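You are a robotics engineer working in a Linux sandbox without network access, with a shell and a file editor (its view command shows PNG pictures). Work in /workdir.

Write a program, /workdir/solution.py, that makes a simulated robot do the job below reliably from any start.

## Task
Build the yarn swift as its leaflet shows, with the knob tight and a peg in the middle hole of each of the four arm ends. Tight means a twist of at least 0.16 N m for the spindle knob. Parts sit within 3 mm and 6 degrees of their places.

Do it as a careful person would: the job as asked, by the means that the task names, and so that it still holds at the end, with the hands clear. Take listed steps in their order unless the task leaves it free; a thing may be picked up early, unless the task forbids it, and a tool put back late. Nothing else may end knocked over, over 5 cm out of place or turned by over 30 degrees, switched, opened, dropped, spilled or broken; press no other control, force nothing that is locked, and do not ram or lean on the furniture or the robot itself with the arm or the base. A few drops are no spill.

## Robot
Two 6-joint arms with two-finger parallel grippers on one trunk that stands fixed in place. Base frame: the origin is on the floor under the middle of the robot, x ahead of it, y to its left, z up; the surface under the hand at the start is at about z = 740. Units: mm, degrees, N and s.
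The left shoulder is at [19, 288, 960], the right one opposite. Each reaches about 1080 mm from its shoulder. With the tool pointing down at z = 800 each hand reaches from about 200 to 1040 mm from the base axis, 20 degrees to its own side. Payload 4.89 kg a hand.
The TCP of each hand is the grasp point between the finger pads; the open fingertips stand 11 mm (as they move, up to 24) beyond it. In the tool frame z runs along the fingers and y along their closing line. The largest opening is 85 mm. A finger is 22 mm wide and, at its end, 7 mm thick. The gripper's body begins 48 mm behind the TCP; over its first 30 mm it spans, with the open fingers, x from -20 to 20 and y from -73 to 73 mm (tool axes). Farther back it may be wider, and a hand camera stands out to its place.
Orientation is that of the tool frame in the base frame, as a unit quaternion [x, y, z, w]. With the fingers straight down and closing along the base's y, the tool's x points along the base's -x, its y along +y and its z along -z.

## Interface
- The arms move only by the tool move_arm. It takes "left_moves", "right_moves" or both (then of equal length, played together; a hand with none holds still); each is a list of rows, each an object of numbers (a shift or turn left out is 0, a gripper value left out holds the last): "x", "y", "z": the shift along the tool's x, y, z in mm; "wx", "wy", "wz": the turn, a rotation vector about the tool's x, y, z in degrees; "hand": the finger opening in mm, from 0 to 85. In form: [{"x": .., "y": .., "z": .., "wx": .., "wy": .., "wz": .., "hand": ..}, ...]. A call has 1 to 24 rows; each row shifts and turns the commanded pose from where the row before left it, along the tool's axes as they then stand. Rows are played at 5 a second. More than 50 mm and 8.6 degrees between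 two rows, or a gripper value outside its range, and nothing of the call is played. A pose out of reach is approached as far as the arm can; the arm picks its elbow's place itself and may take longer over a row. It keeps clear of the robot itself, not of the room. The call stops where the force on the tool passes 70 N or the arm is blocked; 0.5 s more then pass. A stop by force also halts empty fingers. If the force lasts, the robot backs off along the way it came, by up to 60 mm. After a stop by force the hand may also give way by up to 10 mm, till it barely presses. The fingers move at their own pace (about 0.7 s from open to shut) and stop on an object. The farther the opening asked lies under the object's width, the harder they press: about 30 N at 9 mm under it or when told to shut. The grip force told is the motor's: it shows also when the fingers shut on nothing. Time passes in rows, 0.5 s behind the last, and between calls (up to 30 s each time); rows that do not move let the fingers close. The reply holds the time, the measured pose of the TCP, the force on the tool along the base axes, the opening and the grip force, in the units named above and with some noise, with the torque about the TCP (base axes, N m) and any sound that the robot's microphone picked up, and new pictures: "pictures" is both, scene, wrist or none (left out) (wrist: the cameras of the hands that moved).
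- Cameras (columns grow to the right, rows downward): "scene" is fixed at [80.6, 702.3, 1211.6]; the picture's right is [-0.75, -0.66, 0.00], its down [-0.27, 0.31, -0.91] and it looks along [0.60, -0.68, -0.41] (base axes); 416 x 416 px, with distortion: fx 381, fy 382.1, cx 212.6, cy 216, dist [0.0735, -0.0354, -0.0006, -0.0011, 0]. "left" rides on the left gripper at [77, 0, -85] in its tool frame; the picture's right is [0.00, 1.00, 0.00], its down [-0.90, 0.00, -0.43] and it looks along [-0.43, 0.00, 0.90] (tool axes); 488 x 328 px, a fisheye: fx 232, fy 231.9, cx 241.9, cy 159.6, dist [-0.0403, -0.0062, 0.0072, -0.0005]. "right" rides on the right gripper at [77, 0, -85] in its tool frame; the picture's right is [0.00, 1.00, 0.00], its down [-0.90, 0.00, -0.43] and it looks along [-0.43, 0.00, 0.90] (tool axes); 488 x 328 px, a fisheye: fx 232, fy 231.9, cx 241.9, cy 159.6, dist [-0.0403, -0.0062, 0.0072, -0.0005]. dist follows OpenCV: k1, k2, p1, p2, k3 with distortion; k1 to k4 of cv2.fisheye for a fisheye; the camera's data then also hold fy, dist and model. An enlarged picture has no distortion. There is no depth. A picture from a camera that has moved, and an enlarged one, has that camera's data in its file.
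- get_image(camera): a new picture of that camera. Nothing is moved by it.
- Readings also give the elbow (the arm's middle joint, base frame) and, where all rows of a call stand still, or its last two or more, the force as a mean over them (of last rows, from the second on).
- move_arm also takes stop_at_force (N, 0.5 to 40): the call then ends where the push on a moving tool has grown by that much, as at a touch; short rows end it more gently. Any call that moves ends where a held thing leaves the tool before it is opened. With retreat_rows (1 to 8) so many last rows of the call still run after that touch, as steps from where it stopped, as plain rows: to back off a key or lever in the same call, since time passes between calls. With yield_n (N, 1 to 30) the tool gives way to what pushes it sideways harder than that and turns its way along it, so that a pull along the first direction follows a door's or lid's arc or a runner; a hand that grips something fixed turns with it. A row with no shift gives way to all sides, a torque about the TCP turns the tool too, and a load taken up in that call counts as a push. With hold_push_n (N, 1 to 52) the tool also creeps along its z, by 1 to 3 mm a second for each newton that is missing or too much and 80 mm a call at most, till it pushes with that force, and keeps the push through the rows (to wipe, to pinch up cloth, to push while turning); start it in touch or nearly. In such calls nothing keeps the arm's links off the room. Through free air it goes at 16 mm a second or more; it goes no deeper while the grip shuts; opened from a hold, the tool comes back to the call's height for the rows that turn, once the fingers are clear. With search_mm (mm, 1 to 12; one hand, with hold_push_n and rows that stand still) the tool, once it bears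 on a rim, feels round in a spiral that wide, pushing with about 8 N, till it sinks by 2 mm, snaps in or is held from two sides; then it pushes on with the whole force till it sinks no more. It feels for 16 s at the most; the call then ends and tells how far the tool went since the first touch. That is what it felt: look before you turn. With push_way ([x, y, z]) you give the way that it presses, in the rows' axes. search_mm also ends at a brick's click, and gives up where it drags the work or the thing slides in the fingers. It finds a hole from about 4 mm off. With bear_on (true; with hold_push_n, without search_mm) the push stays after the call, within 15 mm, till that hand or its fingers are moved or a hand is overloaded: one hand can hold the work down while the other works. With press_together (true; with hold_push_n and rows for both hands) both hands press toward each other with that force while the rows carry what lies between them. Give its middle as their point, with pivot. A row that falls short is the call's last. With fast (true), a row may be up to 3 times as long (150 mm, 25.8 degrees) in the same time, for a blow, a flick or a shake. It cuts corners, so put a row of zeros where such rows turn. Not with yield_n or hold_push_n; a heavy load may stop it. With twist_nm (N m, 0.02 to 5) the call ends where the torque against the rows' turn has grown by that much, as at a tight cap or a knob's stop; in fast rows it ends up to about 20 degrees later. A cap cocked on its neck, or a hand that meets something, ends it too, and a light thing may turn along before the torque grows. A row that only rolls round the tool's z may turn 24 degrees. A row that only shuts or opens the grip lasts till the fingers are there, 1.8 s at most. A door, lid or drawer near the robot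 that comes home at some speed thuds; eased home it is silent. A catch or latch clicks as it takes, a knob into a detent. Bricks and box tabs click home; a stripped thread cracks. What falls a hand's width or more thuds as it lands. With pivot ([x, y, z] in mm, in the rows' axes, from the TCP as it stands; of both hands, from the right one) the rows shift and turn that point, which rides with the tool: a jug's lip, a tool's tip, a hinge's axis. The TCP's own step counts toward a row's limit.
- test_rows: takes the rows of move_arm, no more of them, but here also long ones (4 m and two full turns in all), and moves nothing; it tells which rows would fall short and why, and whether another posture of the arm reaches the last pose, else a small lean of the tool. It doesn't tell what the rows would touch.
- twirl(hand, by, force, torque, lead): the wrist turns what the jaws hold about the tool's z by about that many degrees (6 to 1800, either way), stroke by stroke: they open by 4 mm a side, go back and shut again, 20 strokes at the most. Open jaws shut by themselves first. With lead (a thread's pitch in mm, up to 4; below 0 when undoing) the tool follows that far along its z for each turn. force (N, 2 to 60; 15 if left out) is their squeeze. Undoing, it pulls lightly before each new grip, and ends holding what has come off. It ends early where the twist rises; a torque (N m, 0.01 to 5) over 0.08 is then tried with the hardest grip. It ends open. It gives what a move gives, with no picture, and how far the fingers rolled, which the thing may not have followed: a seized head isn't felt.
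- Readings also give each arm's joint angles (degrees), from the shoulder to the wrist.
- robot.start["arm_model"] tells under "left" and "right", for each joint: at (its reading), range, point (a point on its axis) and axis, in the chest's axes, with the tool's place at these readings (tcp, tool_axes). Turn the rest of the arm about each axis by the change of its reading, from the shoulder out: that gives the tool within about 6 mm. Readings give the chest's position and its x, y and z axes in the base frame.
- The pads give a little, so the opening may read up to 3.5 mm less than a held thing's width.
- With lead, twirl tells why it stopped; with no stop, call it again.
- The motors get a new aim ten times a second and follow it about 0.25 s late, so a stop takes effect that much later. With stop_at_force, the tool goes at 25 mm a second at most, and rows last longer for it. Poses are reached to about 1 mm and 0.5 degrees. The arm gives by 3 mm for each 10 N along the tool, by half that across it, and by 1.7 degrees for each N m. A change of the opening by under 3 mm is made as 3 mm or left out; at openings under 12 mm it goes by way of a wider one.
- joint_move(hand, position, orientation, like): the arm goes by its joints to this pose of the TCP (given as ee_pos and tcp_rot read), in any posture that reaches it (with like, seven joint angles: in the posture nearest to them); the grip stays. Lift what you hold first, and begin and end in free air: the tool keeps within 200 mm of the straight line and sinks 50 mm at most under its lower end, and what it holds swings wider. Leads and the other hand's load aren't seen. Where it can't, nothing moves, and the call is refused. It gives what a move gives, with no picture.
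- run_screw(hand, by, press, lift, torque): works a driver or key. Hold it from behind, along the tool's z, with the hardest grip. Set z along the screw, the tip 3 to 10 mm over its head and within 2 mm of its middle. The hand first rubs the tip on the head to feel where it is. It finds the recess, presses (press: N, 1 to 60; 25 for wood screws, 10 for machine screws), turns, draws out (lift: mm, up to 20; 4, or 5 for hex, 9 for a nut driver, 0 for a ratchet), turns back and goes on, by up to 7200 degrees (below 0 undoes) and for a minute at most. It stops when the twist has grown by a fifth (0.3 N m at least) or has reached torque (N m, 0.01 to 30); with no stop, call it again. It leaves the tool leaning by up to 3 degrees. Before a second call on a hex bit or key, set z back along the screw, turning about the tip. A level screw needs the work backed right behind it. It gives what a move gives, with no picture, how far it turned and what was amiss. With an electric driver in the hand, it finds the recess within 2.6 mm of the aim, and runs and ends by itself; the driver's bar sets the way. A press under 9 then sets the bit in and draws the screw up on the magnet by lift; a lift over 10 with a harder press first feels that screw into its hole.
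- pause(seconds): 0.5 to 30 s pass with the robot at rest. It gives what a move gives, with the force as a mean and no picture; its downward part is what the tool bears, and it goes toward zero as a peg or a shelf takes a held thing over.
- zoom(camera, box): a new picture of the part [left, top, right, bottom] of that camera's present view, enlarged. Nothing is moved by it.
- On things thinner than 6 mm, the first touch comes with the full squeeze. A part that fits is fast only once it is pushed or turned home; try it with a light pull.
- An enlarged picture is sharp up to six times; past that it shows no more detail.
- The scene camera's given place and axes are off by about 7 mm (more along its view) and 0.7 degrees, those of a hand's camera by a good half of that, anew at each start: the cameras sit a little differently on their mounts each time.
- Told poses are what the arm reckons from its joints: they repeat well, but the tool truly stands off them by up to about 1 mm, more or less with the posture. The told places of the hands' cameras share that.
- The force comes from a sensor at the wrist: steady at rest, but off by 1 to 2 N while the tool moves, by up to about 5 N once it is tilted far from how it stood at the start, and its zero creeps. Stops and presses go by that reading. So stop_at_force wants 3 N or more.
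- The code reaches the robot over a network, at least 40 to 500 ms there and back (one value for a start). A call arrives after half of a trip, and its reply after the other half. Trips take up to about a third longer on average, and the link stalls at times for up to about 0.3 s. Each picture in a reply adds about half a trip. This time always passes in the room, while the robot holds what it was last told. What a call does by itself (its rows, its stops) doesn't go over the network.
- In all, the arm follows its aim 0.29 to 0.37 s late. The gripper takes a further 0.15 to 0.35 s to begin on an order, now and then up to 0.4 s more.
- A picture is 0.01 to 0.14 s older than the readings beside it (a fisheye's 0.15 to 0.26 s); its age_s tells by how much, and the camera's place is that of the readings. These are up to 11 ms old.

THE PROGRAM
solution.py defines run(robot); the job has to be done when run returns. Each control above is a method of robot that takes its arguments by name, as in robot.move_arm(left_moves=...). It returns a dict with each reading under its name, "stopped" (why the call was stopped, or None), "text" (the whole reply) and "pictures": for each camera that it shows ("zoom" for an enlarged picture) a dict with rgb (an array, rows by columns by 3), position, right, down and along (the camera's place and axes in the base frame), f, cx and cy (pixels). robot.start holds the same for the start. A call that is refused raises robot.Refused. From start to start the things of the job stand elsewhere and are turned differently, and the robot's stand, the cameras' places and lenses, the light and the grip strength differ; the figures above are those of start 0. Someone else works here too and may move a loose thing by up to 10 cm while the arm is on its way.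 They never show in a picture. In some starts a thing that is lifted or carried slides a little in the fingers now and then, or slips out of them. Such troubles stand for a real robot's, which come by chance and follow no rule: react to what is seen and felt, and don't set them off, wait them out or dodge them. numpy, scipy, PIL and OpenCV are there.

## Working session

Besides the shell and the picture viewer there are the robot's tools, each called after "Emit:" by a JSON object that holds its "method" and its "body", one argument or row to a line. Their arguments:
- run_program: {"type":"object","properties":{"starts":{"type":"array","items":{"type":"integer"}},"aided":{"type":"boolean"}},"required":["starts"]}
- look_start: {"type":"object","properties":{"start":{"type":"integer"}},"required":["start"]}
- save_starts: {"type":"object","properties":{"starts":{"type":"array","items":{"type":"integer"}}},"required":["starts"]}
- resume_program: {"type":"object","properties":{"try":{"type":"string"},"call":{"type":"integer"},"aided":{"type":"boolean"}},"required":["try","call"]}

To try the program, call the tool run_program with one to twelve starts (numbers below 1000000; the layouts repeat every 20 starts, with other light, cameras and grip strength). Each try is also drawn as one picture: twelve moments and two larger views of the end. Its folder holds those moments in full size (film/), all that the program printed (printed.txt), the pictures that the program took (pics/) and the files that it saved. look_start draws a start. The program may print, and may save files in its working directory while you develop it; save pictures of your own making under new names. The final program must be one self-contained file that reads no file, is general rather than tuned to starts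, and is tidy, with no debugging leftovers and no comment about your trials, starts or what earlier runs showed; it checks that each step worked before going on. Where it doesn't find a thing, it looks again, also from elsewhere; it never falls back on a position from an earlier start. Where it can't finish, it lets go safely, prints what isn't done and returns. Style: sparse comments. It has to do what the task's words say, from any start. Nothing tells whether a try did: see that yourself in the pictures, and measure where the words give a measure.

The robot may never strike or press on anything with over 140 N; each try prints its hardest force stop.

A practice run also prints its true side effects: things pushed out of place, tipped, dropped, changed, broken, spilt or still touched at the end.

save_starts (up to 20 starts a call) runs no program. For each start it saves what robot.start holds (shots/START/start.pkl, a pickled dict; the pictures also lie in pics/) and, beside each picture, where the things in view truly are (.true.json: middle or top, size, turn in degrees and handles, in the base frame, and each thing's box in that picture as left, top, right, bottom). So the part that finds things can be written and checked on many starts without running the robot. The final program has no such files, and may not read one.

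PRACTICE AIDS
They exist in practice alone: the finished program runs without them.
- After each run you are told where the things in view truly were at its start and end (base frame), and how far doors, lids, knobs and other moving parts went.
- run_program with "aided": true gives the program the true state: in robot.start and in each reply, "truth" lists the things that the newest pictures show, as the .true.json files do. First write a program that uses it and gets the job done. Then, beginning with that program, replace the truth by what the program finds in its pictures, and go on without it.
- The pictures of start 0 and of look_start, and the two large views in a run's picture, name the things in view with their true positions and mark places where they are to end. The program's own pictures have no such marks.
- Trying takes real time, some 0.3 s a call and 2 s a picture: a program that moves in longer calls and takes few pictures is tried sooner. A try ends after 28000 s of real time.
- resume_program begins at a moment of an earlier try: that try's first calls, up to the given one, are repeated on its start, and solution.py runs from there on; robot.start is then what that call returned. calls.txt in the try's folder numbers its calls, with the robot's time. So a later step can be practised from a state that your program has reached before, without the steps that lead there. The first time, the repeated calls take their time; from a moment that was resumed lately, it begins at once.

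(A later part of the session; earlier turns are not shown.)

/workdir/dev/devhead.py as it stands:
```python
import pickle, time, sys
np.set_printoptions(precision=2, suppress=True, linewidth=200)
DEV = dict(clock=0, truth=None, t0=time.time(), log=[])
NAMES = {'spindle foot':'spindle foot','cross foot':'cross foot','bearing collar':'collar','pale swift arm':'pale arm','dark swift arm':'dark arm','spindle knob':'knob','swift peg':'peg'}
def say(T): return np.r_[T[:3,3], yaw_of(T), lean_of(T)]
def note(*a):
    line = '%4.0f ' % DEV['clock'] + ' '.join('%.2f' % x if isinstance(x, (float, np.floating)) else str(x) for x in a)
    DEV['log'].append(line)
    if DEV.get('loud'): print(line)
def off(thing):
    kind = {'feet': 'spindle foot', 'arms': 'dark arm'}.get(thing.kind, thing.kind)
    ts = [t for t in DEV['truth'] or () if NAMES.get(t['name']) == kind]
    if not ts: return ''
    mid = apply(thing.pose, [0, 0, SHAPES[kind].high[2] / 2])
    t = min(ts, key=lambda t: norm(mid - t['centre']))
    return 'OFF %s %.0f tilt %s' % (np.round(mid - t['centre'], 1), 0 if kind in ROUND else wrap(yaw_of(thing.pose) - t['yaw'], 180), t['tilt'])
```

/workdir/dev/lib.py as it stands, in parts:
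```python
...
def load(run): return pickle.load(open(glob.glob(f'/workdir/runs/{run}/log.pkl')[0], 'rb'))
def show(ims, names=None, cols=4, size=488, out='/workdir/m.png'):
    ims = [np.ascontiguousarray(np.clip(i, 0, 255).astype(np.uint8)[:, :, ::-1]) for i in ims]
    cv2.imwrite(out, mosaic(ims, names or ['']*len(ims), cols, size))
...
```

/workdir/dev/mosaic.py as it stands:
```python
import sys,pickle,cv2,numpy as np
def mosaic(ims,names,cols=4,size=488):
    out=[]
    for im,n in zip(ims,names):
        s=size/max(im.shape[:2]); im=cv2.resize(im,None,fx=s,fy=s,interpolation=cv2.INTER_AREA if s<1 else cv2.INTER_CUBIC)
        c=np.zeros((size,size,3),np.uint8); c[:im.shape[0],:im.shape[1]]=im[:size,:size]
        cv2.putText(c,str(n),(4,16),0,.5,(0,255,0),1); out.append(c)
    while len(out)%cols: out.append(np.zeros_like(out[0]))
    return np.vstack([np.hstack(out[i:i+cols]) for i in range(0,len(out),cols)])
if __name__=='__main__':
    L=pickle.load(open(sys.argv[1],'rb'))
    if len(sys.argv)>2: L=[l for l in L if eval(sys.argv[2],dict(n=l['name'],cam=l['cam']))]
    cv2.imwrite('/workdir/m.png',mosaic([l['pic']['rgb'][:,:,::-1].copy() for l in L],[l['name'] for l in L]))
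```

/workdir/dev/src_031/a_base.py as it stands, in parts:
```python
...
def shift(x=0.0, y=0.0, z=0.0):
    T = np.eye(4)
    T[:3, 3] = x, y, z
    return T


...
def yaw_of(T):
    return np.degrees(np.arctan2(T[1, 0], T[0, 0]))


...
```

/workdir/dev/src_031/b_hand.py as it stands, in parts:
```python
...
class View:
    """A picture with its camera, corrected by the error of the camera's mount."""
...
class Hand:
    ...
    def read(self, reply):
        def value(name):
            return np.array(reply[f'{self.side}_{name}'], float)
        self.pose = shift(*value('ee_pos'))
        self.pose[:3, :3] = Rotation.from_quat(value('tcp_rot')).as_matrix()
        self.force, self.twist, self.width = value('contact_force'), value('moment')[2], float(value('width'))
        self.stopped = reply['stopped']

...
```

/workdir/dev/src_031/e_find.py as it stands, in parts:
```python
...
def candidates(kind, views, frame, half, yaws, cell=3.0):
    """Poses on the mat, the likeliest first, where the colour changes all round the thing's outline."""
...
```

Emit:
{"method": "run_program", "body": {
  "starts": [11,12,14,15,16,17,18,19],
  "aided": true
}}

```text
start 11: the program ran to its end; ended at 803 s after 602 calls; force stops 0; side effects: none; picture: runs/032_start11/film.png
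truly, at the start (base frame, mm): spindle foot middle [802.0, 38.0, 790.0], turned 70.0 degrees; cross foot middle [760.0, 346.0, 760.0], turned -104.0 degrees; bearing collar middle [660.0, 318.0, 766.0], turned -74.0 degrees; pale swift arm middle [575.0, 250.0, 759.0], turned -90.0 degrees; dark swift arm middle [636.0, -135.0, 759.0], turned -90.0 degrees; swift peg middle [730.0, -215.0, 810.0], turned -90.0 degrees; swift peg middle [730.0, -275.0, 810.0], turned -90.0 degrees; swift peg middle [790.0, -215.0, 810.0], turned -90.0 degrees; swift peg middle [790.0, -275.0, 810.0], turned -90.0 degrees; spindle knob middle [718.0, -162.0, 764.0], turned 136.0 degrees; swift board middle [710.0, 60.0, 753.0], turned -90.0 degrees
truly, at the end (base frame, mm): spindle foot middle [694.0, 50.0, 790.0], turned 124.0 degrees; cross foot middle [694.0, 51.0, 760.0], turned -146.0 degrees; bearing collar middle [694.0, 50.0, 784.0], turned -46.0 degrees; pale swift arm middle [694.0, 50.0, 807.0], turned 124.0 degrees; dark swift arm middle [694.0, 50.0, 807.0], turned 34.0 degrees; swift peg middle [814.0, 129.0, 859.0], turned 78.0 degrees; swift peg middle [614.0, 170.0, 859.0], turned 65.0 degrees; swift peg middle [574.0, -30.0, 858.0], turned -72.0 degrees; swift peg middle [774.0, -70.0, 859.0], turned 166.0 degrees; spindle knob middle [694.0, 50.0, 830.0], turned 142.0 degrees
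Mishap: the cross foot slipped out of the fingers
Mishap: the collar slipped out of the fingers
Mishap: the knob slipped out of the fingers
Mishap: the peg slipped out of the fingers
The swift is built.
clock 803 real 1278

start 12: the program ran to its end; ended at 511 s after 531 calls; force stops 0; side effects: none; picture: runs/032_start12/film.png
truly, at the start (base frame, mm): spindle foot middle [798.0, 50.0, 790.0], turned -45.0 degrees; cross foot middle [801.0, 348.0, 760.0], turned -75.0 degrees; bearing collar middle [707.0, 336.0, 766.0], turned -59.0 degrees; pale swift arm middle [613.0, 240.0, 759.0], turned -90.0 degrees; dark swift arm middle [675.0, -145.0, 759.0], turned -90.0 degrees; swift peg middle [769.0, -225.0, 810.0], turned -90.0 degrees; swift peg middle [769.0, -285.0, 810.0], turned -90.0 degrees; swift peg middle [829.0, -225.0, 810.0], turned -90.0 degrees; swift peg middle [829.0, -285.0, 810.0], turned -90.0 degrees; spindle knob middle [724.0, -97.0, 764.0], turned -166.0 degrees; swift board middle [748.0, 50.0, 753.0], turned -90.0 degrees
truly, at the end (base frame, mm): spindle foot middle [763.0, 168.0, 790.0], turned -54.0 degrees; cross foot middle [764.0, 168.0, 760.0], turned -144.0 degrees; bearing collar middle [763.0, 168.0, 784.0], turned -89.0 degrees; pale swift arm middle [721.0, 131.0, 777.0], turned -47.0 degrees; dark swift arm middle [675.0, -145.0, 759.0], turned -90.0 degrees; swift peg middle [769.0, -225.0, 810.0], turned -90.0 degrees; swift peg middle [769.0, -285.0, 810.0], turned -90.0 degrees; swift peg middle [829.0, -225.0, 810.0], turned -90.0 degrees; swift peg middle [829.0, -285.0, 810.0], turned -90.0 degrees; spindle knob middle [724.0, -97.0, 764.0], turned -166.0 degrees
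Mishap: the collar slipped out of the fingers
Mishap: the pale arm slipped out of the fingers
Mishap: the pale arm slipped out of the fingers
Mishap: not found: pale arm
Mishap: not found: pale arm
Mishap: the pale arm is not where it should be
Mishap: the pale arm is not where it should be
Mishap: the pale arm is not where it should be
Mishap: the pale arm is not where it should be
Mishap: not found: pale arm
Mishap: not found: pale arm
Mishap: not found: pale arm
Not done: build, tighten, set_pegs
clock 511 real 678

start 14: the program ran to its end; ended at 880 s after 801 calls; force stops 0; side effects: none; picture: runs/032_start14/film.png
truly, at the start (base frame, mm): spindle foot middle [911.0, 19.0, 790.0], turned -86.0 degrees; cross foot middle [843.0, 315.0, 760.0], turned 80.0 degrees; bearing collar middle [740.0, 322.0, 766.0], turned -89.0 degrees; pale swift arm middle [629.0, 295.0, 759.0], turned -89.0 degrees; dark swift arm middle [695.0, -90.0, 759.0], turned -89.0 degrees; swift peg middle [790.0, -168.0, 810.0], turned -89.0 degrees; swift peg middle [790.0, -228.0, 810.0], turned -89.0 degrees; swift peg middle [850.0, -168.0, 810.0], turned -89.0 degrees; swift peg middle [850.0, -228.0, 810.0], turned -89.0 degrees; spindle knob middle [774.0, -94.0, 764.0], turned -89.0 degrees; swift board middle [766.0, 106.0, 753.0], turned -89.0 degrees
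truly, at the end (base frame, mm): spindle foot middle [698.0, 91.0, 790.0], turned -59.0 degrees; cross foot middle [698.0, 91.0, 760.0], turned 31.0 degrees; bearing collar middle [698.0, 91.0, 784.0], turned -114.0 degrees; pale swift arm middle [698.0, 91.0, 807.0], turned -58.0 degrees; dark swift arm middle [698.0, 91.0, 807.0], turned 31.0 degrees; swift peg middle [741.0, -142.0, 810.0], turned -109.0 degrees; swift peg middle [738.0, -202.0, 810.0], turned -91.0 degrees; swift peg middle [801.0, -145.0, 810.0], turned -90.0 degrees; swift peg middle [798.0, -205.0, 810.0], turned -89.0 degrees; spindle knob middle [698.0, 91.0, 830.0], turned -79.0 degrees
Mishap: the spindle foot slipped out of the fingers
Mishap: the collar slipped out of the fingers
Mishap: the knob slipped out of the fingers
Mishap: the peg slipped out of the fingers
Mishap: not found: peg
Mishap: not found: peg
Mishap: not found: peg
Mishap: not found: peg
Mishap: not found: peg
Not done: set_pegs
clock 880 real 1416

start 15: the program ran to its end; ended at 437 s after 359 calls; force stops 0; side effects: none; picture: runs/032_start15/film.png
truly, at the start (base frame, mm): spindle foot middle [755.0, 170.0, 790.0], turned -43.0 degrees; cross foot middle [731.0, 424.0, 760.0], turned -88.0 degrees; bearing collar middle [652.0, 366.0, 766.0], turned 103.0 degrees; pale swift arm middle [564.0, 353.0, 759.0], turned -88.0 degrees; dark swift arm middle [638.0, -29.0, 759.0], turned -88.0 degrees; swift peg middle [735.0, -106.0, 810.0], turned -88.0 degrees; swift peg middle [737.0, -166.0, 810.0], turned -88.0 degrees; swift peg middle [795.0, -104.0, 810.0], turned -88.0 degrees; swift peg middle [797.0, -164.0, 810.0], turned -88.0 degrees; spindle knob middle [717.0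, -32.0, 764.0], turned -88.0 degrees; swift board middle [705.0, 168.0, 753.0], turned -88.0 degrees; swift leaflet middle [1022.0, 305.0, 873.0], turned -92.0 degrees; yellow baby jumper middle [1022.0, -109.0, 769.0], its own corners (two of the hem, then the upper outer ends) [[981.0, -38.0, 746.0], [1088.0, -220.0, 749.0], [1073.0, -80.0, 748.0], [1065.0, -81.0, 745.0]], the middle of its top edge [1059.0, -52.0, 759.0], 21% lying open
truly, at the end (base frame, mm): spindle foot middle [709.0, 198.0, 790.0], turned -49.0 degrees; cross foot middle [709.0, 198.0, 760.0], turned -139.0 degrees; bearing collar middle [709.0, 198.0, 784.0], turned 81.0 degrees; pale swift arm middle [709.0, 198.0, 807.0], turned -49.0 degrees; dark swift arm middle [709.0, 198.0, 807.0], turned 42.0 degrees; swift peg middle [735.0, -106.0, 810.0], turned -88.0 degrees; swift peg middle [737.0, -166.0, 810.0], turned -88.0 degrees; swift peg middle [795.0, -104.0, 810.0], turned -88.0 degrees; swift peg middle [797.0, -164.0, 810.0], turned -88.0 degrees; spindle knob middle [756.0, 75.0, 764.0], turned -33.0 degrees
Mishap: the cross foot is not where it should be
Mishap: the cross foot slipped out of the fingers
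Mishap: the collar slipped out of the fingers
Mishap: the knob slipped out of the fingers
Mishap: no way to bring the knob to its place
Mishap: no way to bring the knob to its place
Mishap: no way to bring the knob to its place
Mishap: no way to bring the knob to its place
Mishap: no way to bring the knob to its place
Not done: build, tighten, set_pegs
clock 437 real 588

start 16: the program ran to its end; ended at 813 s after 586 calls; force stops 0; side effects: none; picture: runs/032_start16/film.png
truly, at the start (base frame, mm): spindle foot middle [703.0, 18.0, 790.0], turned -70.0 degrees; cross foot middle [656.0, 354.0, 760.0], turned -93.0 degrees; bearing collar middle [779.0, 295.0, 766.0], turned -140.0 degrees; pale swift arm middle [521.0, 234.0, 759.0], turned -89.0 degrees; dark swift arm middle [588.0, -150.0, 759.0], turned -89.0 degrees; swift peg middle [684.0, -229.0, 810.0], turned -89.0 degrees; swift peg middle [684.0, -289.0, 810.0], turned -89.0 degrees; swift peg middle [744.0, -228.0, 810.0], turned -89.0 degrees; swift peg middle [744.0, -288.0, 810.0], turned -89.0 degrees; spindle knob middle [664.0, -173.0, 764.0], turned -74.0 degrees; swift board middle [659.0, 46.0, 753.0], turned -89.0 degrees
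truly, at the end (base frame, mm): spindle foot middle [642.0, 125.0, 790.0], turned -149.0 degrees; cross foot middle [642.0, 125.0, 760.0], turned -59.0 degrees; bearing collar middle [642.0, 125.0, 784.0], turned -151.0 degrees; pale swift arm middle [642.0, 125.0, 807.0], turned 31.0 degrees; dark swift arm middle [642.0, 125.0, 807.0], turned 121.0 degrees; swift peg middle [568.0, 249.0, 858.0], turned 62.0 degrees; swift peg middle [766.0, 199.0, 859.0], turned 166.0 degrees; swift peg middle [517.0, 51.0, 859.0], turned -61.0 degrees; swift peg middle [716.0, 1.0, 858.0], turned 166.0 degrees; spindle knob middle [642.0, 125.0, 830.0], turned -54.0 degrees
Mishap: the spindle foot slipped out of the fingers
Mishap: the collar slipped out of the fingers
Mishap: the knob slipped out of the fingers
Mishap: the peg slipped out of the fingers
The swift is built.
clock 813 real 1306

start 17: the program ran to its end; ended at 958 s after 629 calls; force stops 0; side effects: none; picture: runs/032_start17/film.png
truly, at the start (base frame, mm): spindle foot middle [774.0, -12.0, 790.0], turned 101.0 degrees; cross foot middle [770.0, 269.0, 760.0], turned 110.0 degrees; bearing collar middle [634.0, 315.0, 766.0], turned -177.0 degrees; pale swift arm middle [514.0, 199.0, 759.0], turned -90.0 degrees; dark swift arm middle [578.0, -186.0, 759.0], turned -90.0 degrees; swift peg middle [672.0, -265.0, 810.0], turned -90.0 degrees; swift peg middle [673.0, -325.0, 810.0], turned -90.0 degrees; swift peg middle [732.0, -265.0, 810.0], turned -90.0 degrees; swift peg middle [733.0, -325.0, 810.0], turned -90.0 degrees; spindle knob middle [657.0, -190.0, 764.0], turned -90.0 degrees; swift board middle [650.0, 10.0, 753.0], turned -90.0 degrees
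truly, at the end (base frame, mm): spindle foot middle [632.0, 127.0, 790.0], turned 120.0 degrees; cross foot middle [632.0, 128.0, 760.0], turned -150.0 degrees; bearing collar middle [632.0, 127.0, 784.0], turned 142.0 degrees; pale swift arm middle [632.0, 127.0, 807.0], turned 121.0 degrees; dark swift arm middle [632.0, 127.0, 807.0], turned -149.0 degrees; swift peg middle [559.0, 251.0, 859.0], turned 61.0 degrees; swift peg middle [756.0, 200.0, 859.0], turned 165.0 degrees; swift peg middle [507.0, 53.0, 858.0], turned -74.0 degrees; swift peg middle [706.0, 2.0, 859.0], turned 164.0 degrees; spindle knob middle [632.0, 127.0, 830.0], turned -81.0 degrees
Mishap: the collar slipped out of the fingers
Mishap: the pale arm slipped out of the fingers
Mishap: the knob slipped out of the fingers
Mishap: the peg slipped out of the fingers
The swift is built.
clock 958 real 1515

start 18: the program ran to its end; ended at 944 s after 905 calls; force stops 0; side effects: sw peg2 on the floor; picture: runs/032_start18/film.png
truly, at the start (base frame, mm): spindle foot middle [724.0, 83.0, 790.0], turned -120.0 degrees; cross foot middle [690.0, 365.0, 760.0], turned -91.0 degrees; bearing collar middle [758.0, 366.0, 766.0], turned 41.0 degrees; pale swift arm middle [518.0, 304.0, 759.0], turned -91.0 degrees; dark swift arm middle [570.0, -82.0, 759.0], turned -91.0 degrees; swift peg middle [663.0, -164.0, 810.0], turned -91.0 degrees; swift peg middle [661.0, -224.0, 810.0], turned -91.0 degrees; swift peg middle [723.0, -166.0, 810.0], turned -91.0 degrees; swift peg middle [721.0, -226.0, 810.0], turned -91.0 degrees; spindle knob middle [661.0, -106.0, 764.0], turned -81.0 degrees; swift board middle [649.0, 111.0, 753.0], turned -91.0 degrees
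truly, at the end (base frame, mm): spindle foot middle [635.0, 120.0, 790.0], turned -58.0 degrees; cross foot middle [635.0, 120.0, 760.0], turned -148.0 degrees; bearing collar middle [635.0, 120.0, 784.0], turned 0.0 degrees; pale swift arm middle [635.0, 120.0, 807.0], turned -56.0 degrees; dark swift arm middle [635.0, 120.0, 807.0], turned -145.0 degrees; swift peg middle [515.0, 37.0, 854.0], turned -101.0 degrees; swift peg middle [175.0, -381.0, 8.0], turned 146.0 degrees; swift peg middle [555.0, 239.0, 859.0], turned -11.0 degrees; swift peg middle [716.0, 2.0, 859.0], turned -100.0 degrees; spindle knob middle [635.0, 120.0, 830.0], turned -75.0 degrees
Mishap: the collar slipped out of the fingers
Mishap: the pale arm slipped out of the fingers
Mishap: the knob slipped out of the fingers
Mishap: the peg slipped out of the fingers
Mishap: no way to bring a peg to an empty hole
Mishap: not found: peg
Mishap: the peg is not where it should be
Mishap: not found: peg
Mishap: not found: peg
Mishap: not found: peg
Mishap: not found: peg
Not done: set_pegs
clock 944 real 1501

start 19: the program ran to its end; ended at 370 s after 351 calls; force stops 0; side effects: none; picture: runs/032_start19/film.png
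truly, at the start (base frame, mm): spindle foot middle [670.0, 169.0, 790.0], turned -100.0 degrees; cross foot middle [618.0, 389.0, 760.0], turned -19.0 degrees; bearing collar middle [507.0, 261.0, 766.0], turned 25.0 degrees; pale swift arm middle [440.0, 78.0, 759.0], turned -88.0 degrees; dark swift arm middle [531.0, -152.0, 759.0], turned -88.0 degrees; swift peg middle [627.0, -229.0, 810.0], turned -88.0 degrees; swift peg middle [629.0, -289.0, 810.0], turned -88.0 degrees; swift peg middle [687.0, -227.0, 810.0], turned -88.0 degrees; swift peg middle [689.0, -287.0, 810.0], turned -88.0 degrees; spindle knob middle [590.0, -154.0, 764.0], turned -54.0 degrees; swift board middle [599.0, 46.0, 753.0], turned -88.0 degrees; swift leaflet middle [909.0, 198.0, 873.0], turned -93.0 degrees
truly, at the end (base frame, mm): spindle foot middle [642.0, 216.0, 790.0], turned -43.0 degrees; cross foot middle [642.0, 216.0, 760.0], turned 47.0 degrees; bearing collar middle [675.0, 267.0, 784.0], turned 139.0 degrees; pale swift arm middle [440.0, 77.0, 759.0], turned -88.0 degrees; dark swift arm middle [531.0, -152.0, 759.0], turned -88.0 degrees; swift peg middle [627.0, -229.0, 810.0], turned -88.0 degrees; swift peg middle [629.0, -289.0, 810.0], turned -88.0 degrees; swift peg middle [687.0, -227.0, 810.0], turned -88.0 degrees; swift peg middle [689.0, -287.0, 810.0], turned -88.0 degrees; spindle knob middle [590.0, -154.0, 764.0], turned -54.0 degrees
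Mishap: something is in the way of the spindle foot
Mishap: the cross foot slipped out of the fingers
Mishap: the collar slipped out of the fingers
Mishap: no way to bring the collar to its place
Mishap: not found: collar
Mishap: no way to bring the collar to its place
Mishap: no way to bring the collar to its place
Mishap: no way to bring the collar to its place
Mishap: no way to bring the collar to its place
Not done: build, tighten, set_pegs
clock 370 real 476
```

```bash
cd /workdir; for s in 11 12 14 15 16 17 18 19; do echo == $s; grep -h -E "SABOTAGE" runs/032_start$s/notes.txt | cut -c1-200; done; echo; grep -B6 -A3 -m1 "in the way" runs/032_start19/notes.txt | cut -c1-130; grep -A14 "SABOTAGE collar" runs/032_start19/notes.txt | cut -c1-130
```

```text
== 11
 129 SABOTAGE cross foot 1 [([746.0, 299.0, 760.0], 0)]
 194 SABOTAGE collar 0 [([660.0, 319.0, 766.0], 0)]
 338 SABOTAGE knob 1 [([718.0, -162.0, 764.0], 0)]
 679 SABOTAGE peg 0 [([572.0, -30.0, 853.0], 1), ([775.0, -68.0, 859.0], 1), ([790.0, -215.0, 810.0], 0), ([790.0, -274.0, 811.0], 0)]
== 12
 146 SABOTAGE collar 1 [([727.0, 301.0, 766.0], 0)]
 211 SABOTAGE pale arm 1 [([634.0, 223.0, 771.0], 4)]
== 14
 116 SABOTAGE spindle foot 0 [([912.0, 19.0, 790.0], 0)]
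 213 SABOTAGE collar 2 [([755.0, 257.0, 766.0], 0)]
 392 SABOTAGE knob 0 [([774.0, -94.0, 764.0], 0)]
 683 SABOTAGE peg 0 [([735.0, -136.0, 811.0], 9), ([738.0, -202.0, 810.0], 0), ([801.0, -145.0, 810.0], 0), ([798.0, -205.0, 811.0], 0)]
== 15
 163 SABOTAGE cross foot 0 [([780.0, 416.0, 760.0], 0)]
 253 SABOTAGE collar 0 [([652.0, 367.0, 766.0], 0)]
 380 SABOTAGE knob 2 [([756.0, 75.0, 764.0], 180)]
== 16
  86 SABOTAGE spindle foot 1 [([697.0, 65.0, 791.0], 1)]
 179 SABOTAGE collar 1 [([771.0, 286.0, 766.0], 0)]
 326 SABOTAGE knob 1 [([663.0, -173.0, 764.0], 0)]
 686 SABOTAGE peg 0 [([716.0, 1.0, 857.0], 0), ([517.0, 52.0, 858.0], 0), ([743.0, -228.0, 810.0], 0), ([745.0, -288.0, 811.0], 0)]
== 17
 162 SABOTAGE collar 2 [([658.0, 258.0, 766.0], 0)]
 242 SABOTAGE pale arm 0 [([514.0, 198.0, 759.0], 0)]
 349 SABOTAGE knob 2 [([668.0, -124.0, 764.0], 0)]
 840 SABOTAGE peg 2 [([561.0, 252.0, 859.0], 1), ([760.0, 203.0, 853.0], 1), ([646.0, -166.0, 759.0], 89), ([709.0, 3.0, 859.0], 1)]
== 18
 164 SABOTAGE collar 1 [([741.0, 333.0, 766.0], 0)]
 245 SABOTAGE pale arm 0 [([518.0, 304.0, 759.0], 0)]
 350 SABOTAGE knob 0 [([660.0, -106.0, 764.0], 0)]
 668 SABOTAGE peg 1 [([514.0, 39.0, 856.0], 0), ([335.0, -195.0, 245.0], 149), ([723.0, -166.0, 810.0], 0), ([721.0, -226.0, 810.0], 0)]
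== 19
 147 SABOTAGE cross foot 1 [([617.0, 382.0, 760.0], 0)]
 221 SABOTAGE collar 2 [([675.0, 267.0, 784.0], 180)]

  74 see spindle foot [-1.38 -1.    0.   -0.03  0.  ] 0.86 OFF [-1.   0.1  0. ] -0 tilt 0
  78 see spindle foot [-0.04  0.34  0.   -0.04  0.  ] 0.87 OFF [-0.6  0.1  0. ] -0 tilt 0
  82 gripped spindle foot left 7.90 [0.6 0.1 1.3]
  85 load spindle foot [-0.41 -2.38 -5.11  0.    3.56] 0.26 OFF [-3.5 -0.3 26.4] 4 tilt 5
  85 load again [  0.75   2.92 -21.96  -4.13   7.04] 0.69 OFF [-5.3  0.3  9.3] -0 tilt 5
  87 put spindle foot [ 0.33  1.33  9.82 -1.02  1.29] [-1.4  0.4  3.4]
  87 TROUBLE something is in the way of the spindle foot
  87 -- recover  call 64
  94 awry cross foot [617.18 385.88 759.27 162.97   4.47] 0.75 OFF [-0.3 -3.6  8.2] 2 tilt 0
  94 spot cross foot left [618.23 388.59 751.   161.3    0.  ] 0.78 OFF [ 0.2 -0.4 -0. ] 0 tilt 0
 221 SABOTAGE collar 2 [([675.0, 267.0, 784.0], 180)]
 221 TROUBLE the collar slipped out of the fingers
 221 -- recover  call 178
 228 spot feet left [642.07 214.71 751.   137.14   0.  ] 0.80 OFF [ 0.1 -1.3  0. ] 0 tilt 0
 228 on spindle collar [-0.01  0.21  6.03  0.    0.07] 0.11 OFF [-32.8 -52.1   6. ] 0 tilt 180
 228 awry collar [ 757.63 -316.31  767.     61.43   90.  ] 0.32 OFF [  89.9 -570.2  -17. ] 0 tilt 180
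 228 spot collar right [ 771.44 -304.73  751.      2.      0.  ] 0.16 OFF [  96.4 -571.7  -18. ] 0 tilt 180
 228 awry collar [ 425.15  -59.87  767.   -128.19   90.  ] 0.40 OFF [-260.4 -337.6  -17. ] 0 tilt 180
 228 spot collar right [410.07 -64.69 751.     2.     0.  ] 0.20 OFF [-264.9 -331.7  -18. ] 0 tilt 180
 228 awry collar [ 577.82 -188.29  767.   -176.94   90.  ] 0.25 OFF [-112.2 -456.2  -17. ] 0 tilt 180
 228 spot collar right [ 565.   -177.04  751.      2.      0.  ] 0.06 OFF [-110. -444.  -18.] 0 tilt 180
 228 spot pale arm left [439.05  76.4  751.    91.58   0.  ] 0.97 OFF [-0.9 -0.6 -0. ] -0 tilt 0
 228 spot dark arm right [ 531.08 -151.88  751.     91.77    0.  ] 0.93 OFF [ 0.1  0.1 -0. ] -0 tilt 0
 228 spot knob right [ 590.48 -153.73  751.      2.      0.  ] 0.92 OFF [ 0.5  0.3 -0. ] 0 tilt 0
 228 sees peg 0.88
```

```bash
cd /workdir && grep -A42 "SABOTAGE pale" runs/032_start12/notes.txt | grep -v "sees peg" | cut -c1-130; echo; grep -A12 "SABOTAGE knob" runs/032_start15/notes.txt | cut -c1-130
```

```text
 211 SABOTAGE pale arm 1 [([634.0, 223.0, 771.0], 4)]
 211 TROUBLE the pale arm slipped out of the fingers
 211 -- recover  call 160
 220 spot feet left [764.09 167.15 751.   125.94   0.  ] 0.72 OFF [ 1.1 -0.8  0. ] -0 tilt 0
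 220 on spindle pale arm [-0.42  0.07 10.95  5.34  1.13] 0.14 OFF [129.8 -55.3  46.9] 34 tilt 4
 220 awry pale arm [635.33 222.18 762.59  96.48   3.72] 0.99 OFF [ 1.1 -0.3 -0.4] -1 tilt 4
 220 spot pale arm left [635.33 222.18 762.59  96.48   3.72] 0.99 OFF [ 1.1 -0.3 -0.4] -1 tilt 4
 220 spot dark arm right [ 673.86 -145.46  751.     89.78    0.  ] 0.86 OFF [-1.1 -0.5 -0. ] -0 tilt 0
 220 spot knob right [723.02 -97.46 751.    -0.     0.  ] 0.88 OFF [-1.  -0.5  0. ] 0 tilt 0
 220 -- pick pale arm call 176
 230 see pale arm [-0.21  0.54 -0.18 -0.03  1.19] 0.92 OFF [ 1.5 -0.2 -0.6] -1 tilt 4
 233 see pale arm [ 0.29  0.12  0.36 -0.03  0.05] 0.95 OFF [ 1.7 -0.4 -0.2] -1 tilt 4
 238 gripped pale arm left 29.90 [-0.3  0.9  0.5]
 239 -- stack  call 187
 241 TROUBLE the pale arm slipped out of the fingers
 241 -- recover  call 188
 249 spot feet left [764.1  167.28 751.    35.96   0.  ] 0.69 OFF [ 1.1 -0.7  0. ] 90 tilt 0
 249 on spindle pale arm [-0.02 -0.07  9.52 -4.52  0.27] 0.18 OFF [43.1 36.2 39.5] -12 tilt 0
 249 awry pale arm [ 921.04 -171.23  765.53   88.46    2.21] 0.25 OFF [ 199.9 -301.9   -3.5] -45 tilt 0
 249 spot pale arm right [ 919.86 -174.88  751.     89.93    0.  ] 0.21 OFF [ 198.9 -305.9  -18. ] -43 tilt 0
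 249 awry pale arm [674.91 -77.15 762.78  90.19   7.65] 0.30 OFF [ -46.6 -209.1   -6.3] -43 tilt 0
 249 spot pale arm right [674.74 -75.35 751.    89.63   0.  ] 0.41 OFF [ -46.3 -206.4  -18. ] -43 tilt 0
 249 awry pale arm [ 798.78 -102.06  760.4    75.26    7.83] 0.24 OFF [  78.  -232.    -8.7] -58 tilt 0
 249 spot pale arm right [ 794.4  -107.37  751.     80.36    0.  ] 0.11 OFF [  73.4 -238.4  -18. ] -53 tilt 0
 249 spot dark arm right [ 673.8  -145.35  751.     89.68    0.  ] 0.87 OFF [-1.2 -0.4  0. ] -0 tilt 0
 249 spot knob right [722.94 -97.43 751.    -0.     0.  ] 0.92 OFF [-1.1 -0.4  0. ] 0 tilt 0
 256 on spindle pale arm [-0.04 -1.2  11.73  0.02  0.27] 0.19 OFF [42.1 35.6 41.7] -7 tilt 0
 256 awry pale arm [ 924.62 -170.39  762.12   91.79    3.31] 0.28 OFF [ 203.7 -301.8   -6.9] -41 tilt 0
 256 spot pale arm right [ 931.06 -170.64  751.     89.97    0.  ] 0.23 OFF [ 210.1 -301.6  -18. ] -43 tilt 0
 256 awry pale arm [ 923.25 -152.58  764.73   87.15    4.86] 0.28 OFF [ 202.3 -282.9   -4.3] -46 tilt 0
 256 spot pale arm right [ 921.96 -146.1   751.     89.9     0.  ] 0.18 OFF [ 201.  -277.1  -18. ] -43 tilt 0
 256 awry pale arm [671.62 180.48 767.29 133.46   6.4 ] 0.32 OFF [-48.9  50.2  -1.8] 0 tilt 0
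 256 spot pale arm left [659.11 191.15 751.   133.31   0.  ] 0.16 OFF [-61.9  60.1 -18. ] 0 tilt 0
 262 on spindle pale arm [-0.34 -1.07  2.42 -2.59  0.64] 0.17 OFF [42.  36.  32.4] -10 tilt 0
 262 awry pale arm [920.99 -95.33 764.45  88.51   1.88] 0.31 OFF [ 199.8 -226.1   -4.6] -44 tilt 0

 380 SABOTAGE knob 2 [([756.0, 75.0, 764.0], 180)]
 380 TROUBLE the knob slipped out of the fingers
 380 -- recover  call 286
 386   lands [ 1.18 -0.72  2.  ]
 388 spot arms left [708.66 198.27 797.92  41.5    0.58] 0.95 OFF [-0.3  0.3 -1.1] -1 tilt 0
 388 feet [708.16 199.14 751.    41.09   0.  ] 0.73 OFF [-0.8  1.1 -0. ] -90 tilt 0
 388 on spindle knob [ 0.19  1.07  9.25 -0.    0.45] 0.27 OFF [-46.3 123.9  75.2] 0 tilt 180
 388 awry knob [592.91  80.43 767.    57.87  90.  ] 0.44 OFF [-156.3   16.5    3. ] 0 tilt 180
 388 spot knob right [600.53  96.35 751.     1.5    0.  ] 0.20 OFF [-155.5   21.4    0. ] 0 tilt 180
 388 awry knob [ 536.44 -257.59  767.    179.4    90.  ] 0.42 OFF [-232.5 -332.     3. ] 0 tilt 180
 388 spot knob right [ 522.63 -256.29  751.      1.5     0.  ] 0.19 OFF [-233.4 -331.3    0. ] 0 tilt 180
 388 awry knob [ 687.74 -148.07  767.      3.57   90.  ] 0.42 OFF [ -55.3 -223.9    3. ] 0 tilt 180
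 388 spot knob right [ 700.92 -154.03  751.      1.5     0.  ] 0.17 OFF [ -55.1 -229.     0. ] 0 tilt 180
```

```bash
cd /workdir && grep -v -E "lands|arrive|twist|stroke" runs/032_start14/notes.txt | awk '$1>=640 && $1<=700' | cut -c1-120 | head -40; grep -E "spot stand|^ *[0-9]+ mat" runs/032_start14/notes.txt | cut -c1-100; cat > /tmp/a.py <<'E'
exec(open('/workdir/dev/lib.py').read())
log = load('032_start14'); last = None
for f in log['fits']:
    p = sorted(tuple(t['centre'][:2]) for t in f['truth'] if t['name'] == 'swift peg')
    if len(p) == 4 and p != last: print(f['clock'], p); last = p
E
timeout 200 python3 /tmp/a.py | head
```

```text
 640 gripped knob right 31.60 [0.6 1.2 0.6]
 665 see arms [-0.32  0.51 -0.3  -1.91  0.18] 0.92 OFF [ 0.7 -2.1 -0.3] -0 tilt 0
 665 see feet [-0.01  0.16  0.01 -1.81  0.  ] 0.72 OFF [ 0.9 -2.   0. ] 0 tilt 0
 665 see knob [ 0.07  0.2  -0.91  0.    0.  ] 0.92 OFF [ 1.1 -1.9 -0.9] 0 tilt 0
 665 -- set_pegs  call 470
 665 -- pick peg call 470
 671 see peg [-0.58 -0.42  0.    0.    0.  ] 0.86 OFF [ 0.2 -0.7  0.5] 0 tilt 0
 674 see peg [-0.76 -0.37 -0.    0.    0.  ] 0.87 OFF [-0.1 -1.5  0.5] 0 tilt 0
 678 gripped peg right 14.50 [0.2 0.5 0. ]
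 680 -- set_peg  call 478
 683 SABOTAGE peg 0 [([735.0, -136.0, 811.0], 9), ([738.0, -202.0, 810.0], 0), ([801.0, -145.0, 810.0], 0), ([798.0, -20
 683 TROUBLE the peg slipped out of the fingers
 683 -- recover  call 481
 693 spot arms right [697.77  89.26 799.33  31.78   0.24] 0.80 OFF [-0.2 -1.7  0.3] 1 tilt 0
 693 feet [697.84  90.11 751.    31.38   0.  ] 0.73 OFF [-0.2 -0.9  0. ] -90 tilt 0
 693 sees peg 0.00
 693 sees peg 0.11
 693 sees peg 0.09
 693 sees peg 0.10
 693 sees peg 0.09
 693 sees peg 0.21
 693 sees peg 0.02
 693 sees peg 0.13
 693 awry peg [939.81 533.29 759.   166.24  90.  ] 0.27 OFF [ 82.9 691.9 -51. ] 0 tilt 0
 693 spot peg left [878.34 555.88 751.   165.5    0.  ] 0.32 OFF [ 77.3 700.9  -1.5] 0 tilt 0
 693 awry peg [ 778.69 -254.5   759.    127.65   90.  ] 0.21 OFF [  5.6  -7.  -51. ] 0 tilt 0
 693 spot peg right [ 750.55 -218.39  751.    126.5     0.  ] 0.19 OFF [ 12.5 -16.4  -1.5] 0 tilt 0
 693 awry peg [900.61 -14.02 759.   -95.92  90.  ] 0.32 OFF [102.6 188.4 -51. ] 0 tilt 0
 693 spot peg right [892.43  47.43 751.    81.5    0.  ] 0.14 OFF [ 91.4 192.4  -1.5] 0 tilt 0
   0 mat (array([764. , 100. , 751. ,   1.5,   0. ]), np.float32(0.49205452))
   4 spot stand right [ 822.02 -204.53  754.08    0.86    0.  ] 0.87 
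  62 spot stand right [ 820.77 -198.5   751.      0.9     0.  ] 0.83 
4.5 [(790.0, -228.0), (790.0, -168.0), (850.0, -228.0), (850.0, -168.0)]
665.1 [(790.0, -229.0), (790.0, -169.0), (850.0, -228.0), (850.0, -168.0)]
692.9 [(738.0, -202.0), (741.0, -142.0), (798.0, -205.0), (801.0, -145.0)]
```

```bash
cd /workdir && cat > /tmp/a.py <<'E'
exec(open('/workdir/dev/lib.py').read())
def surveys(run, t0):
    log = load(run); snaps = pickle.load(open(f'/workdir/runs/{run}/snaps.pkl','rb')); s = snaps[-1]
    pics = [p for p in log['pics'] if p['clock'] > t0 and p.get('model') == 'fisheye']
    out = []
    for a, b in list(zip(pics[::2], pics[1::2]))[:4]:
        out.append([View({**p, 'rgb': cv2.imdecode(p['rgb'], 1)}, h[0]) for p, h in zip((a, b), s['hands'])])
    return out, s['job']
ims = []
for run, t0, kind, truth in (('032_start12', 243, 'pale arm', (721, 131)), ('032_start19', 223, 'collar', (675, 267))):
    sv, job = surveys(run, t0)
    for views in sv:
        for h in (0, 17):
            c = list(islice(candidates(kind, views, job['mat'] @ shift(z=h), (225, 465), np.arange(0, 180, 3)), 6))
            print(run, h, ' | '.join('%d,%d y%d %.2f' % (*(g.place[:2] - truth), yaw_of(g.pose), sc) for g, sc in c))
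    ims += [v.rgb for v in sv[0]]
show(ims, None, 2, 640)
E
timeout 300 python3 /tmp/a.py
```

```text
032_start12 0 6,3 y132 0.32 | 207,-296 y89 0.25 | 123,-239 y89 0.23 | -47,-200 y89 0.23 | 81,-239 y78 0.23 | 207,-335 y89 0.22
032_start12 17 -2,-5 y132 0.37 | -47,-293 y89 0.26 | -50,-218 y89 0.22 | 195,-263 y92 0.22 | 198,-341 y89 0.22 | 198,-302 y92 0.22
032_start12 0 207,-305 y89 0.29 | 0,3 y132 0.28 | 207,-275 y89 0.23 | 18,-14 y132 0.22 | 210,-188 y89 0.22 | 114,-239 y87 0.21
032_start12 17 6,-5 y135 0.36 | -11,12 y135 0.29 | -44,-290 y89 0.29 | 198,-263 y89 0.24 | 27,72 y165 0.23 | 198,-290 y92 0.22
032_start12 0 207,-230 y89 0.27 | 6,3 y138 0.27 | 210,66 y87 0.26 | 204,-143 y89 0.24 | 108,-131 y123 0.23 | -50,-212 y92 0.23
032_start12 17 3,0 y135 0.32 | -47,-305 y89 0.27 | -47,-269 y89 0.27 | 189,-251 y89 0.26 | 192,156 y89 0.24 | 183,63 y84 0.24
032_start12 0 9,-8 y135 0.33 | -41,-146 y87 0.23 | 78,-239 y78 0.23 | -8,9 y135 0.23 | 93,-11 y132 0.21 | 90,-290 y81 0.21
032_start12 17 0,-2 y132 0.35 | -47,-281 y89 0.33 | 198,-287 y89 0.24 | -44,-137 y87 0.23 | 72,-230 y78 0.23 | 42,-35 y138 0.22
032_start19 0 11,0 y2 0.53 | -108,-454 y2 0.42 | -256,-324 y2 0.38 | 88,-576 y2 0.38 | -255,-108 y2 0.37 | -48,-425 y2 0.37
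032_start19 17 2,0 y2 0.56 | 113,-275 y2 0.41 | 72,-562 y2 0.41 | -111,-454 y2 0.39 | -253,-162 y2 0.37 | -252,-99 y2 0.37
032_start19 0 8,3 y2 0.54 | -248,-41 y2 0.53 | 61,-574 y2 0.43 | -108,-448 y2 0.36 | -7,-588 y2 0.36 | -184,-321 y2 0.35
032_start19 17 0,0 y2 0.58 | -241,-59 y2 0.52 | -7,-573 y2 0.45 | 55,-568 y2 0.42 | -105,-433 y2 0.37 | 146,-598 y2 0.37
032_start19 0 11,0 y2 0.52 | -108,-454 y2 0.43 | -256,-321 y2 0.37 | -255,-105 y2 0.37 | 88,-576 y2 0.37 | -48,-425 y2 0.37
032_start19 17 2,0 y2 0.57 | 72,-565 y2 0.42 | 113,-275 y2 0.40 | -108,-451 y2 0.39 | -252,-99 y2 0.38 | -113,-397 y2 0.37
032_start19 0 8,3 y2 0.54 | -248,-41 y2 0.53 | 61,-574 y2 0.43 | -105,-433 y2 0.36 | -7,-588 y2 0.36 | -184,-321 y2 0.33
032_start19 17 2,2 y2 0.58 | -241,-59 y2 0.53 | -7,-573 y2 0.45 | 55,-568 y2 0.43 | 128,-259 y2 0.38 | 143,-598 y2 0.38
```

View /workdir/m.png

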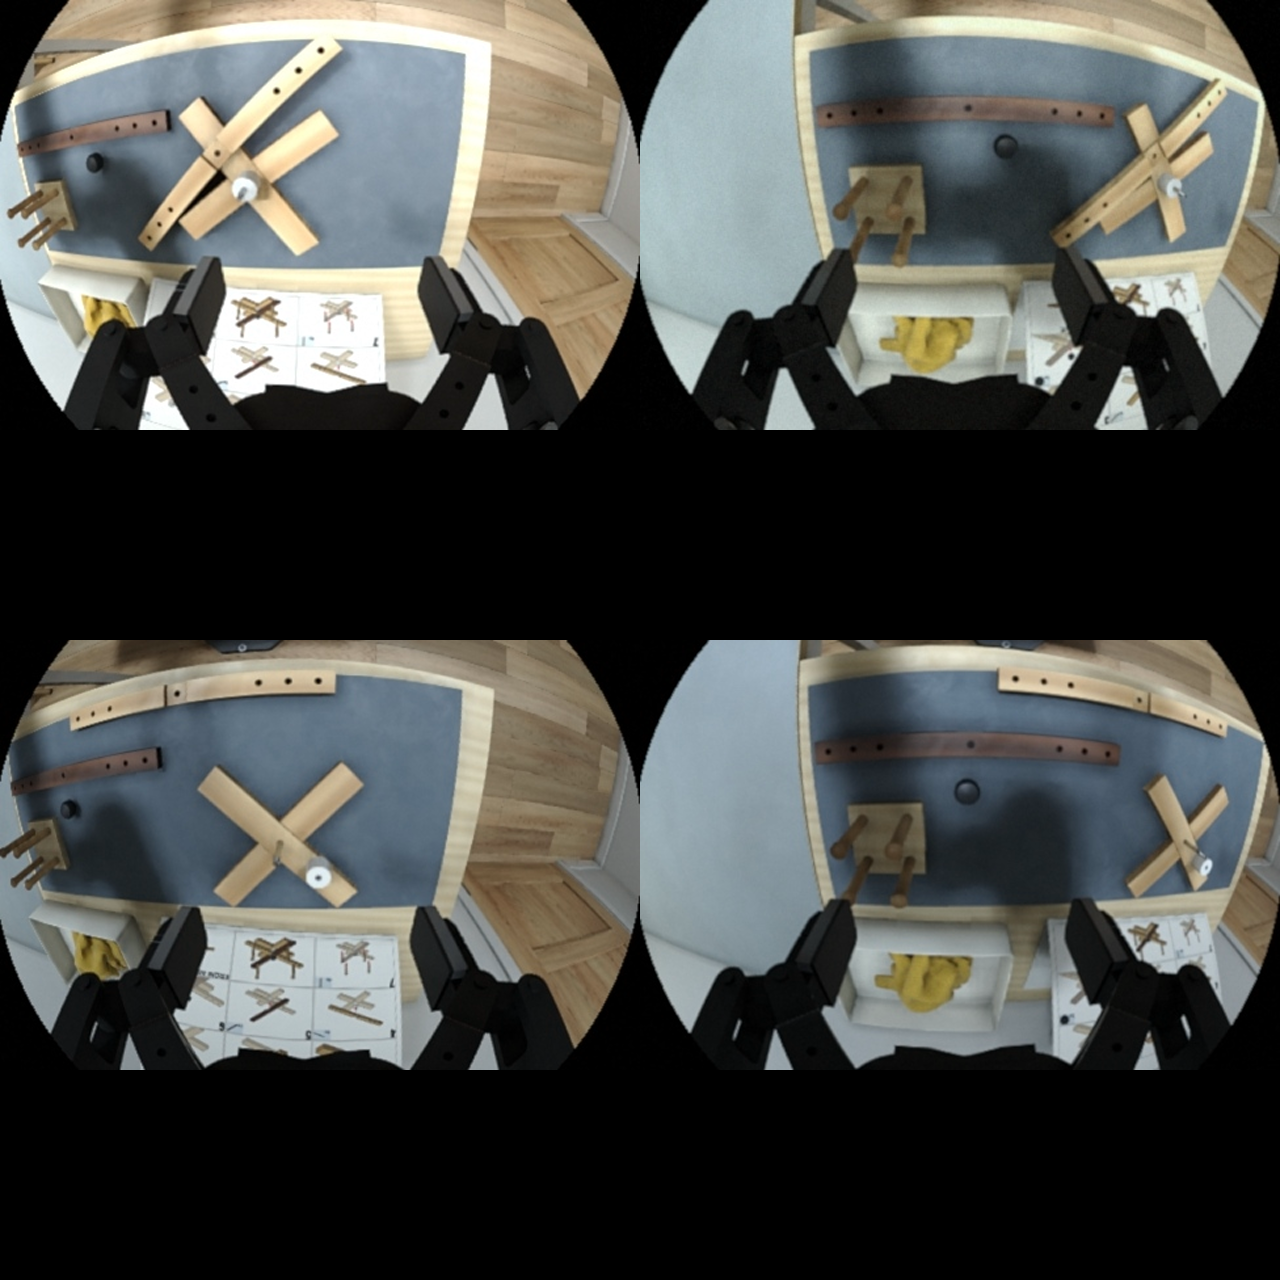

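```bash
cd /workdir && python3 - <<'E'
import re, glob, collections
rows = collections.defaultdict(lambda: [[], []])
for f in glob.glob('runs/03[12]_*/notes.txt') + glob.glob('runs/027_*/notes.txt'):
    for l in open(f):
        m = re.match(r' *(\d+) spot (.+) (left|right) \[(.*?)\] ([\d.]+) OFF \[(.*?)\] (\S+) tilt (\d+)', l)
        if m and int(m[1]) > 20:
            off = [float(x) for x in m[6].split()]; pose = [float(x) for x in m[4].split()]
            good = max(map(abs, off)) < 5
            rows[m[2]][good].append(float(m[5]))
            if not good and float(m[5]) > .55: print(f[5:16], l.strip()[:120])
for k, (bad, good) in rows.items(): print(k, 'good', len(good), sorted(good)[:5], 'bad', len(bad), sorted(bad)[-5:])
E
grep -E "spot knob.*tilt 180" runs/032_start15/notes.txt | sort -k9 | cut -c1-120 | awk '{print}' | grep -E "OFF \[ *-?[0-9]\.[0-9]* +-?[0-9]\.[0-9]* " | head -4;  grep -E "spot peg" runs/032_start17/notes.txt | cut -c1-120
```

```text
032_start12 313 spot pale arm left [696.04 154.6  767.99 133.4    6.63] 0.63 OFF [-24.4  24.3  -1.1] 0 tilt 0
032_start12 343 spot pale arm left [696.18 154.45 768.28 133.39   6.73] 0.63 OFF [-24.2  24.1  -0.8] 0 tilt 0
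032_start12 372 spot pale arm left [696.31 154.68 768.41 133.38   6.57] 0.63 OFF [-24.1  24.4  -0.6] 0 tilt 0
032_start12 402 spot pale arm left [695.78 154.65 767.99 133.43   6.58] 0.63 OFF [-24.6  24.4  -1.1] 0 tilt 0
032_start15 412 spot knob right [740.13  87.03 767.    -6.58  90.  ] 0.68 OFF [-3.  10.5  3. ] 0 tilt 180
032_start15 420 spot knob right [739.09  83.92 767.   -36.34  90.  ] 0.68 OFF [-6.3  1.4  3. ] 0 tilt 180
032_start18 697 spot peg right [ 715.49 -162.51  759.    131.27   90.  ] 0.70 OFF [ 34.1  21.8 -51. ] 0 tilt 0
032_start18 822 spot peg right [763.83  61.75 751.    47.     0.  ] 1.00 OFF [ 47.8  59.8 -50.5] 0 tilt 2
032_start19 238 spot collar right [ 667.25 -320.76  767.     36.89   90.  ] 0.62 OFF [   4.8 -579.6  -17. ] 0 tilt 180
032_start19 291 spot collar right [ 601.73 -325.19  767.     19.1    90.  ] 0.61 OFF [ -58.9 -587.9  -17. ] 0 tilt 180
032_start19 308 spot collar right [ 681.04 -315.96  767.   -158.28   90.  ] 0.64 OFF [  -7.9 -588.4  -17. ] 0 tilt 180
032_start19 326 spot collar right [ 604.52 -335.02  767.      9.46   90.  ] 0.64 OFF [ -56.1 -597.8  -17. ] 0 tilt 180
032_start19 363 spot collar right [ 735.89 -242.97  767.   -147.38   90.  ] 0.62 OFF [  49.8 -520.1  -17. ] 0 tilt 180
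spindle foot good 30 [0.48, 0.62, 0.65, 0.66, 0.7] bad 5 [0.28, 0.37, 0.37, 0.4, 0.4]
cross foot good 30 [0.75, 0.75, 0.75, 0.77, 0.77] bad 0 []
collar good 37 [0.9, 0.9, 0.9, 0.9, 0.9] bad 41 [0.61, 0.62, 0.62, 0.64, 0.64]
pale arm good 48 [0.87, 0.91, 0.97, 0.97, 0.97] bad 80 [0.41, 0.63, 0.63, 0.63, 0.63]
dark arm good 57 [0.86, 0.87, 0.87, 0.87, 0.87] bad 0 []
knob good 66 [0.63, 0.68, 0.71, 0.72, 0.83] bad 6 [0.17, 0.19, 0.2, 0.68, 0.68]
feet good 25 [0.66, 0.67, 0.67, 0.68, 0.69] bad 0 []
arms good 26 [0.69, 0.69, 0.72, 0.72, 0.72] bad 0 []
peg good 4 [0.73, 0.73, 0.77, 0.88] bad 141 [0.47, 0.5, 0.55, 0.7, 1.0]
 428 spot knob right [756.61  58.73 767.   103.99  90.  ] 0.63 OFF [-2.5 -3.7  3. ] 0 tilt 180
 398 spot knob right [748.    62.3  767.    61.39  90.  ] 0.68 OFF [-1.8 -1.3  3. ] 0 tilt 180
 420 spot knob right [739.09  83.92 767.   -36.34  90.  ] 0.68 OFF [-6.3  1.4  3. ] 0 tilt 180
 404 spot knob right [742.19  65.95 767.    37.58  90.  ] 0.72 OFF [-3.7 -0.9  3. ] 0 tilt 180
 848 spot peg left [817.39 198.28 751.   171.     0.  ] 0.00 OFF [ 57.4  -4.7 -44.5] 0 tilt 1
 848 spot peg right [ 687.9  -206.39  759.    135.19   90.  ] 0.88 OFF [ 1.2  0.2 -0. ] 0 tilt 89
```

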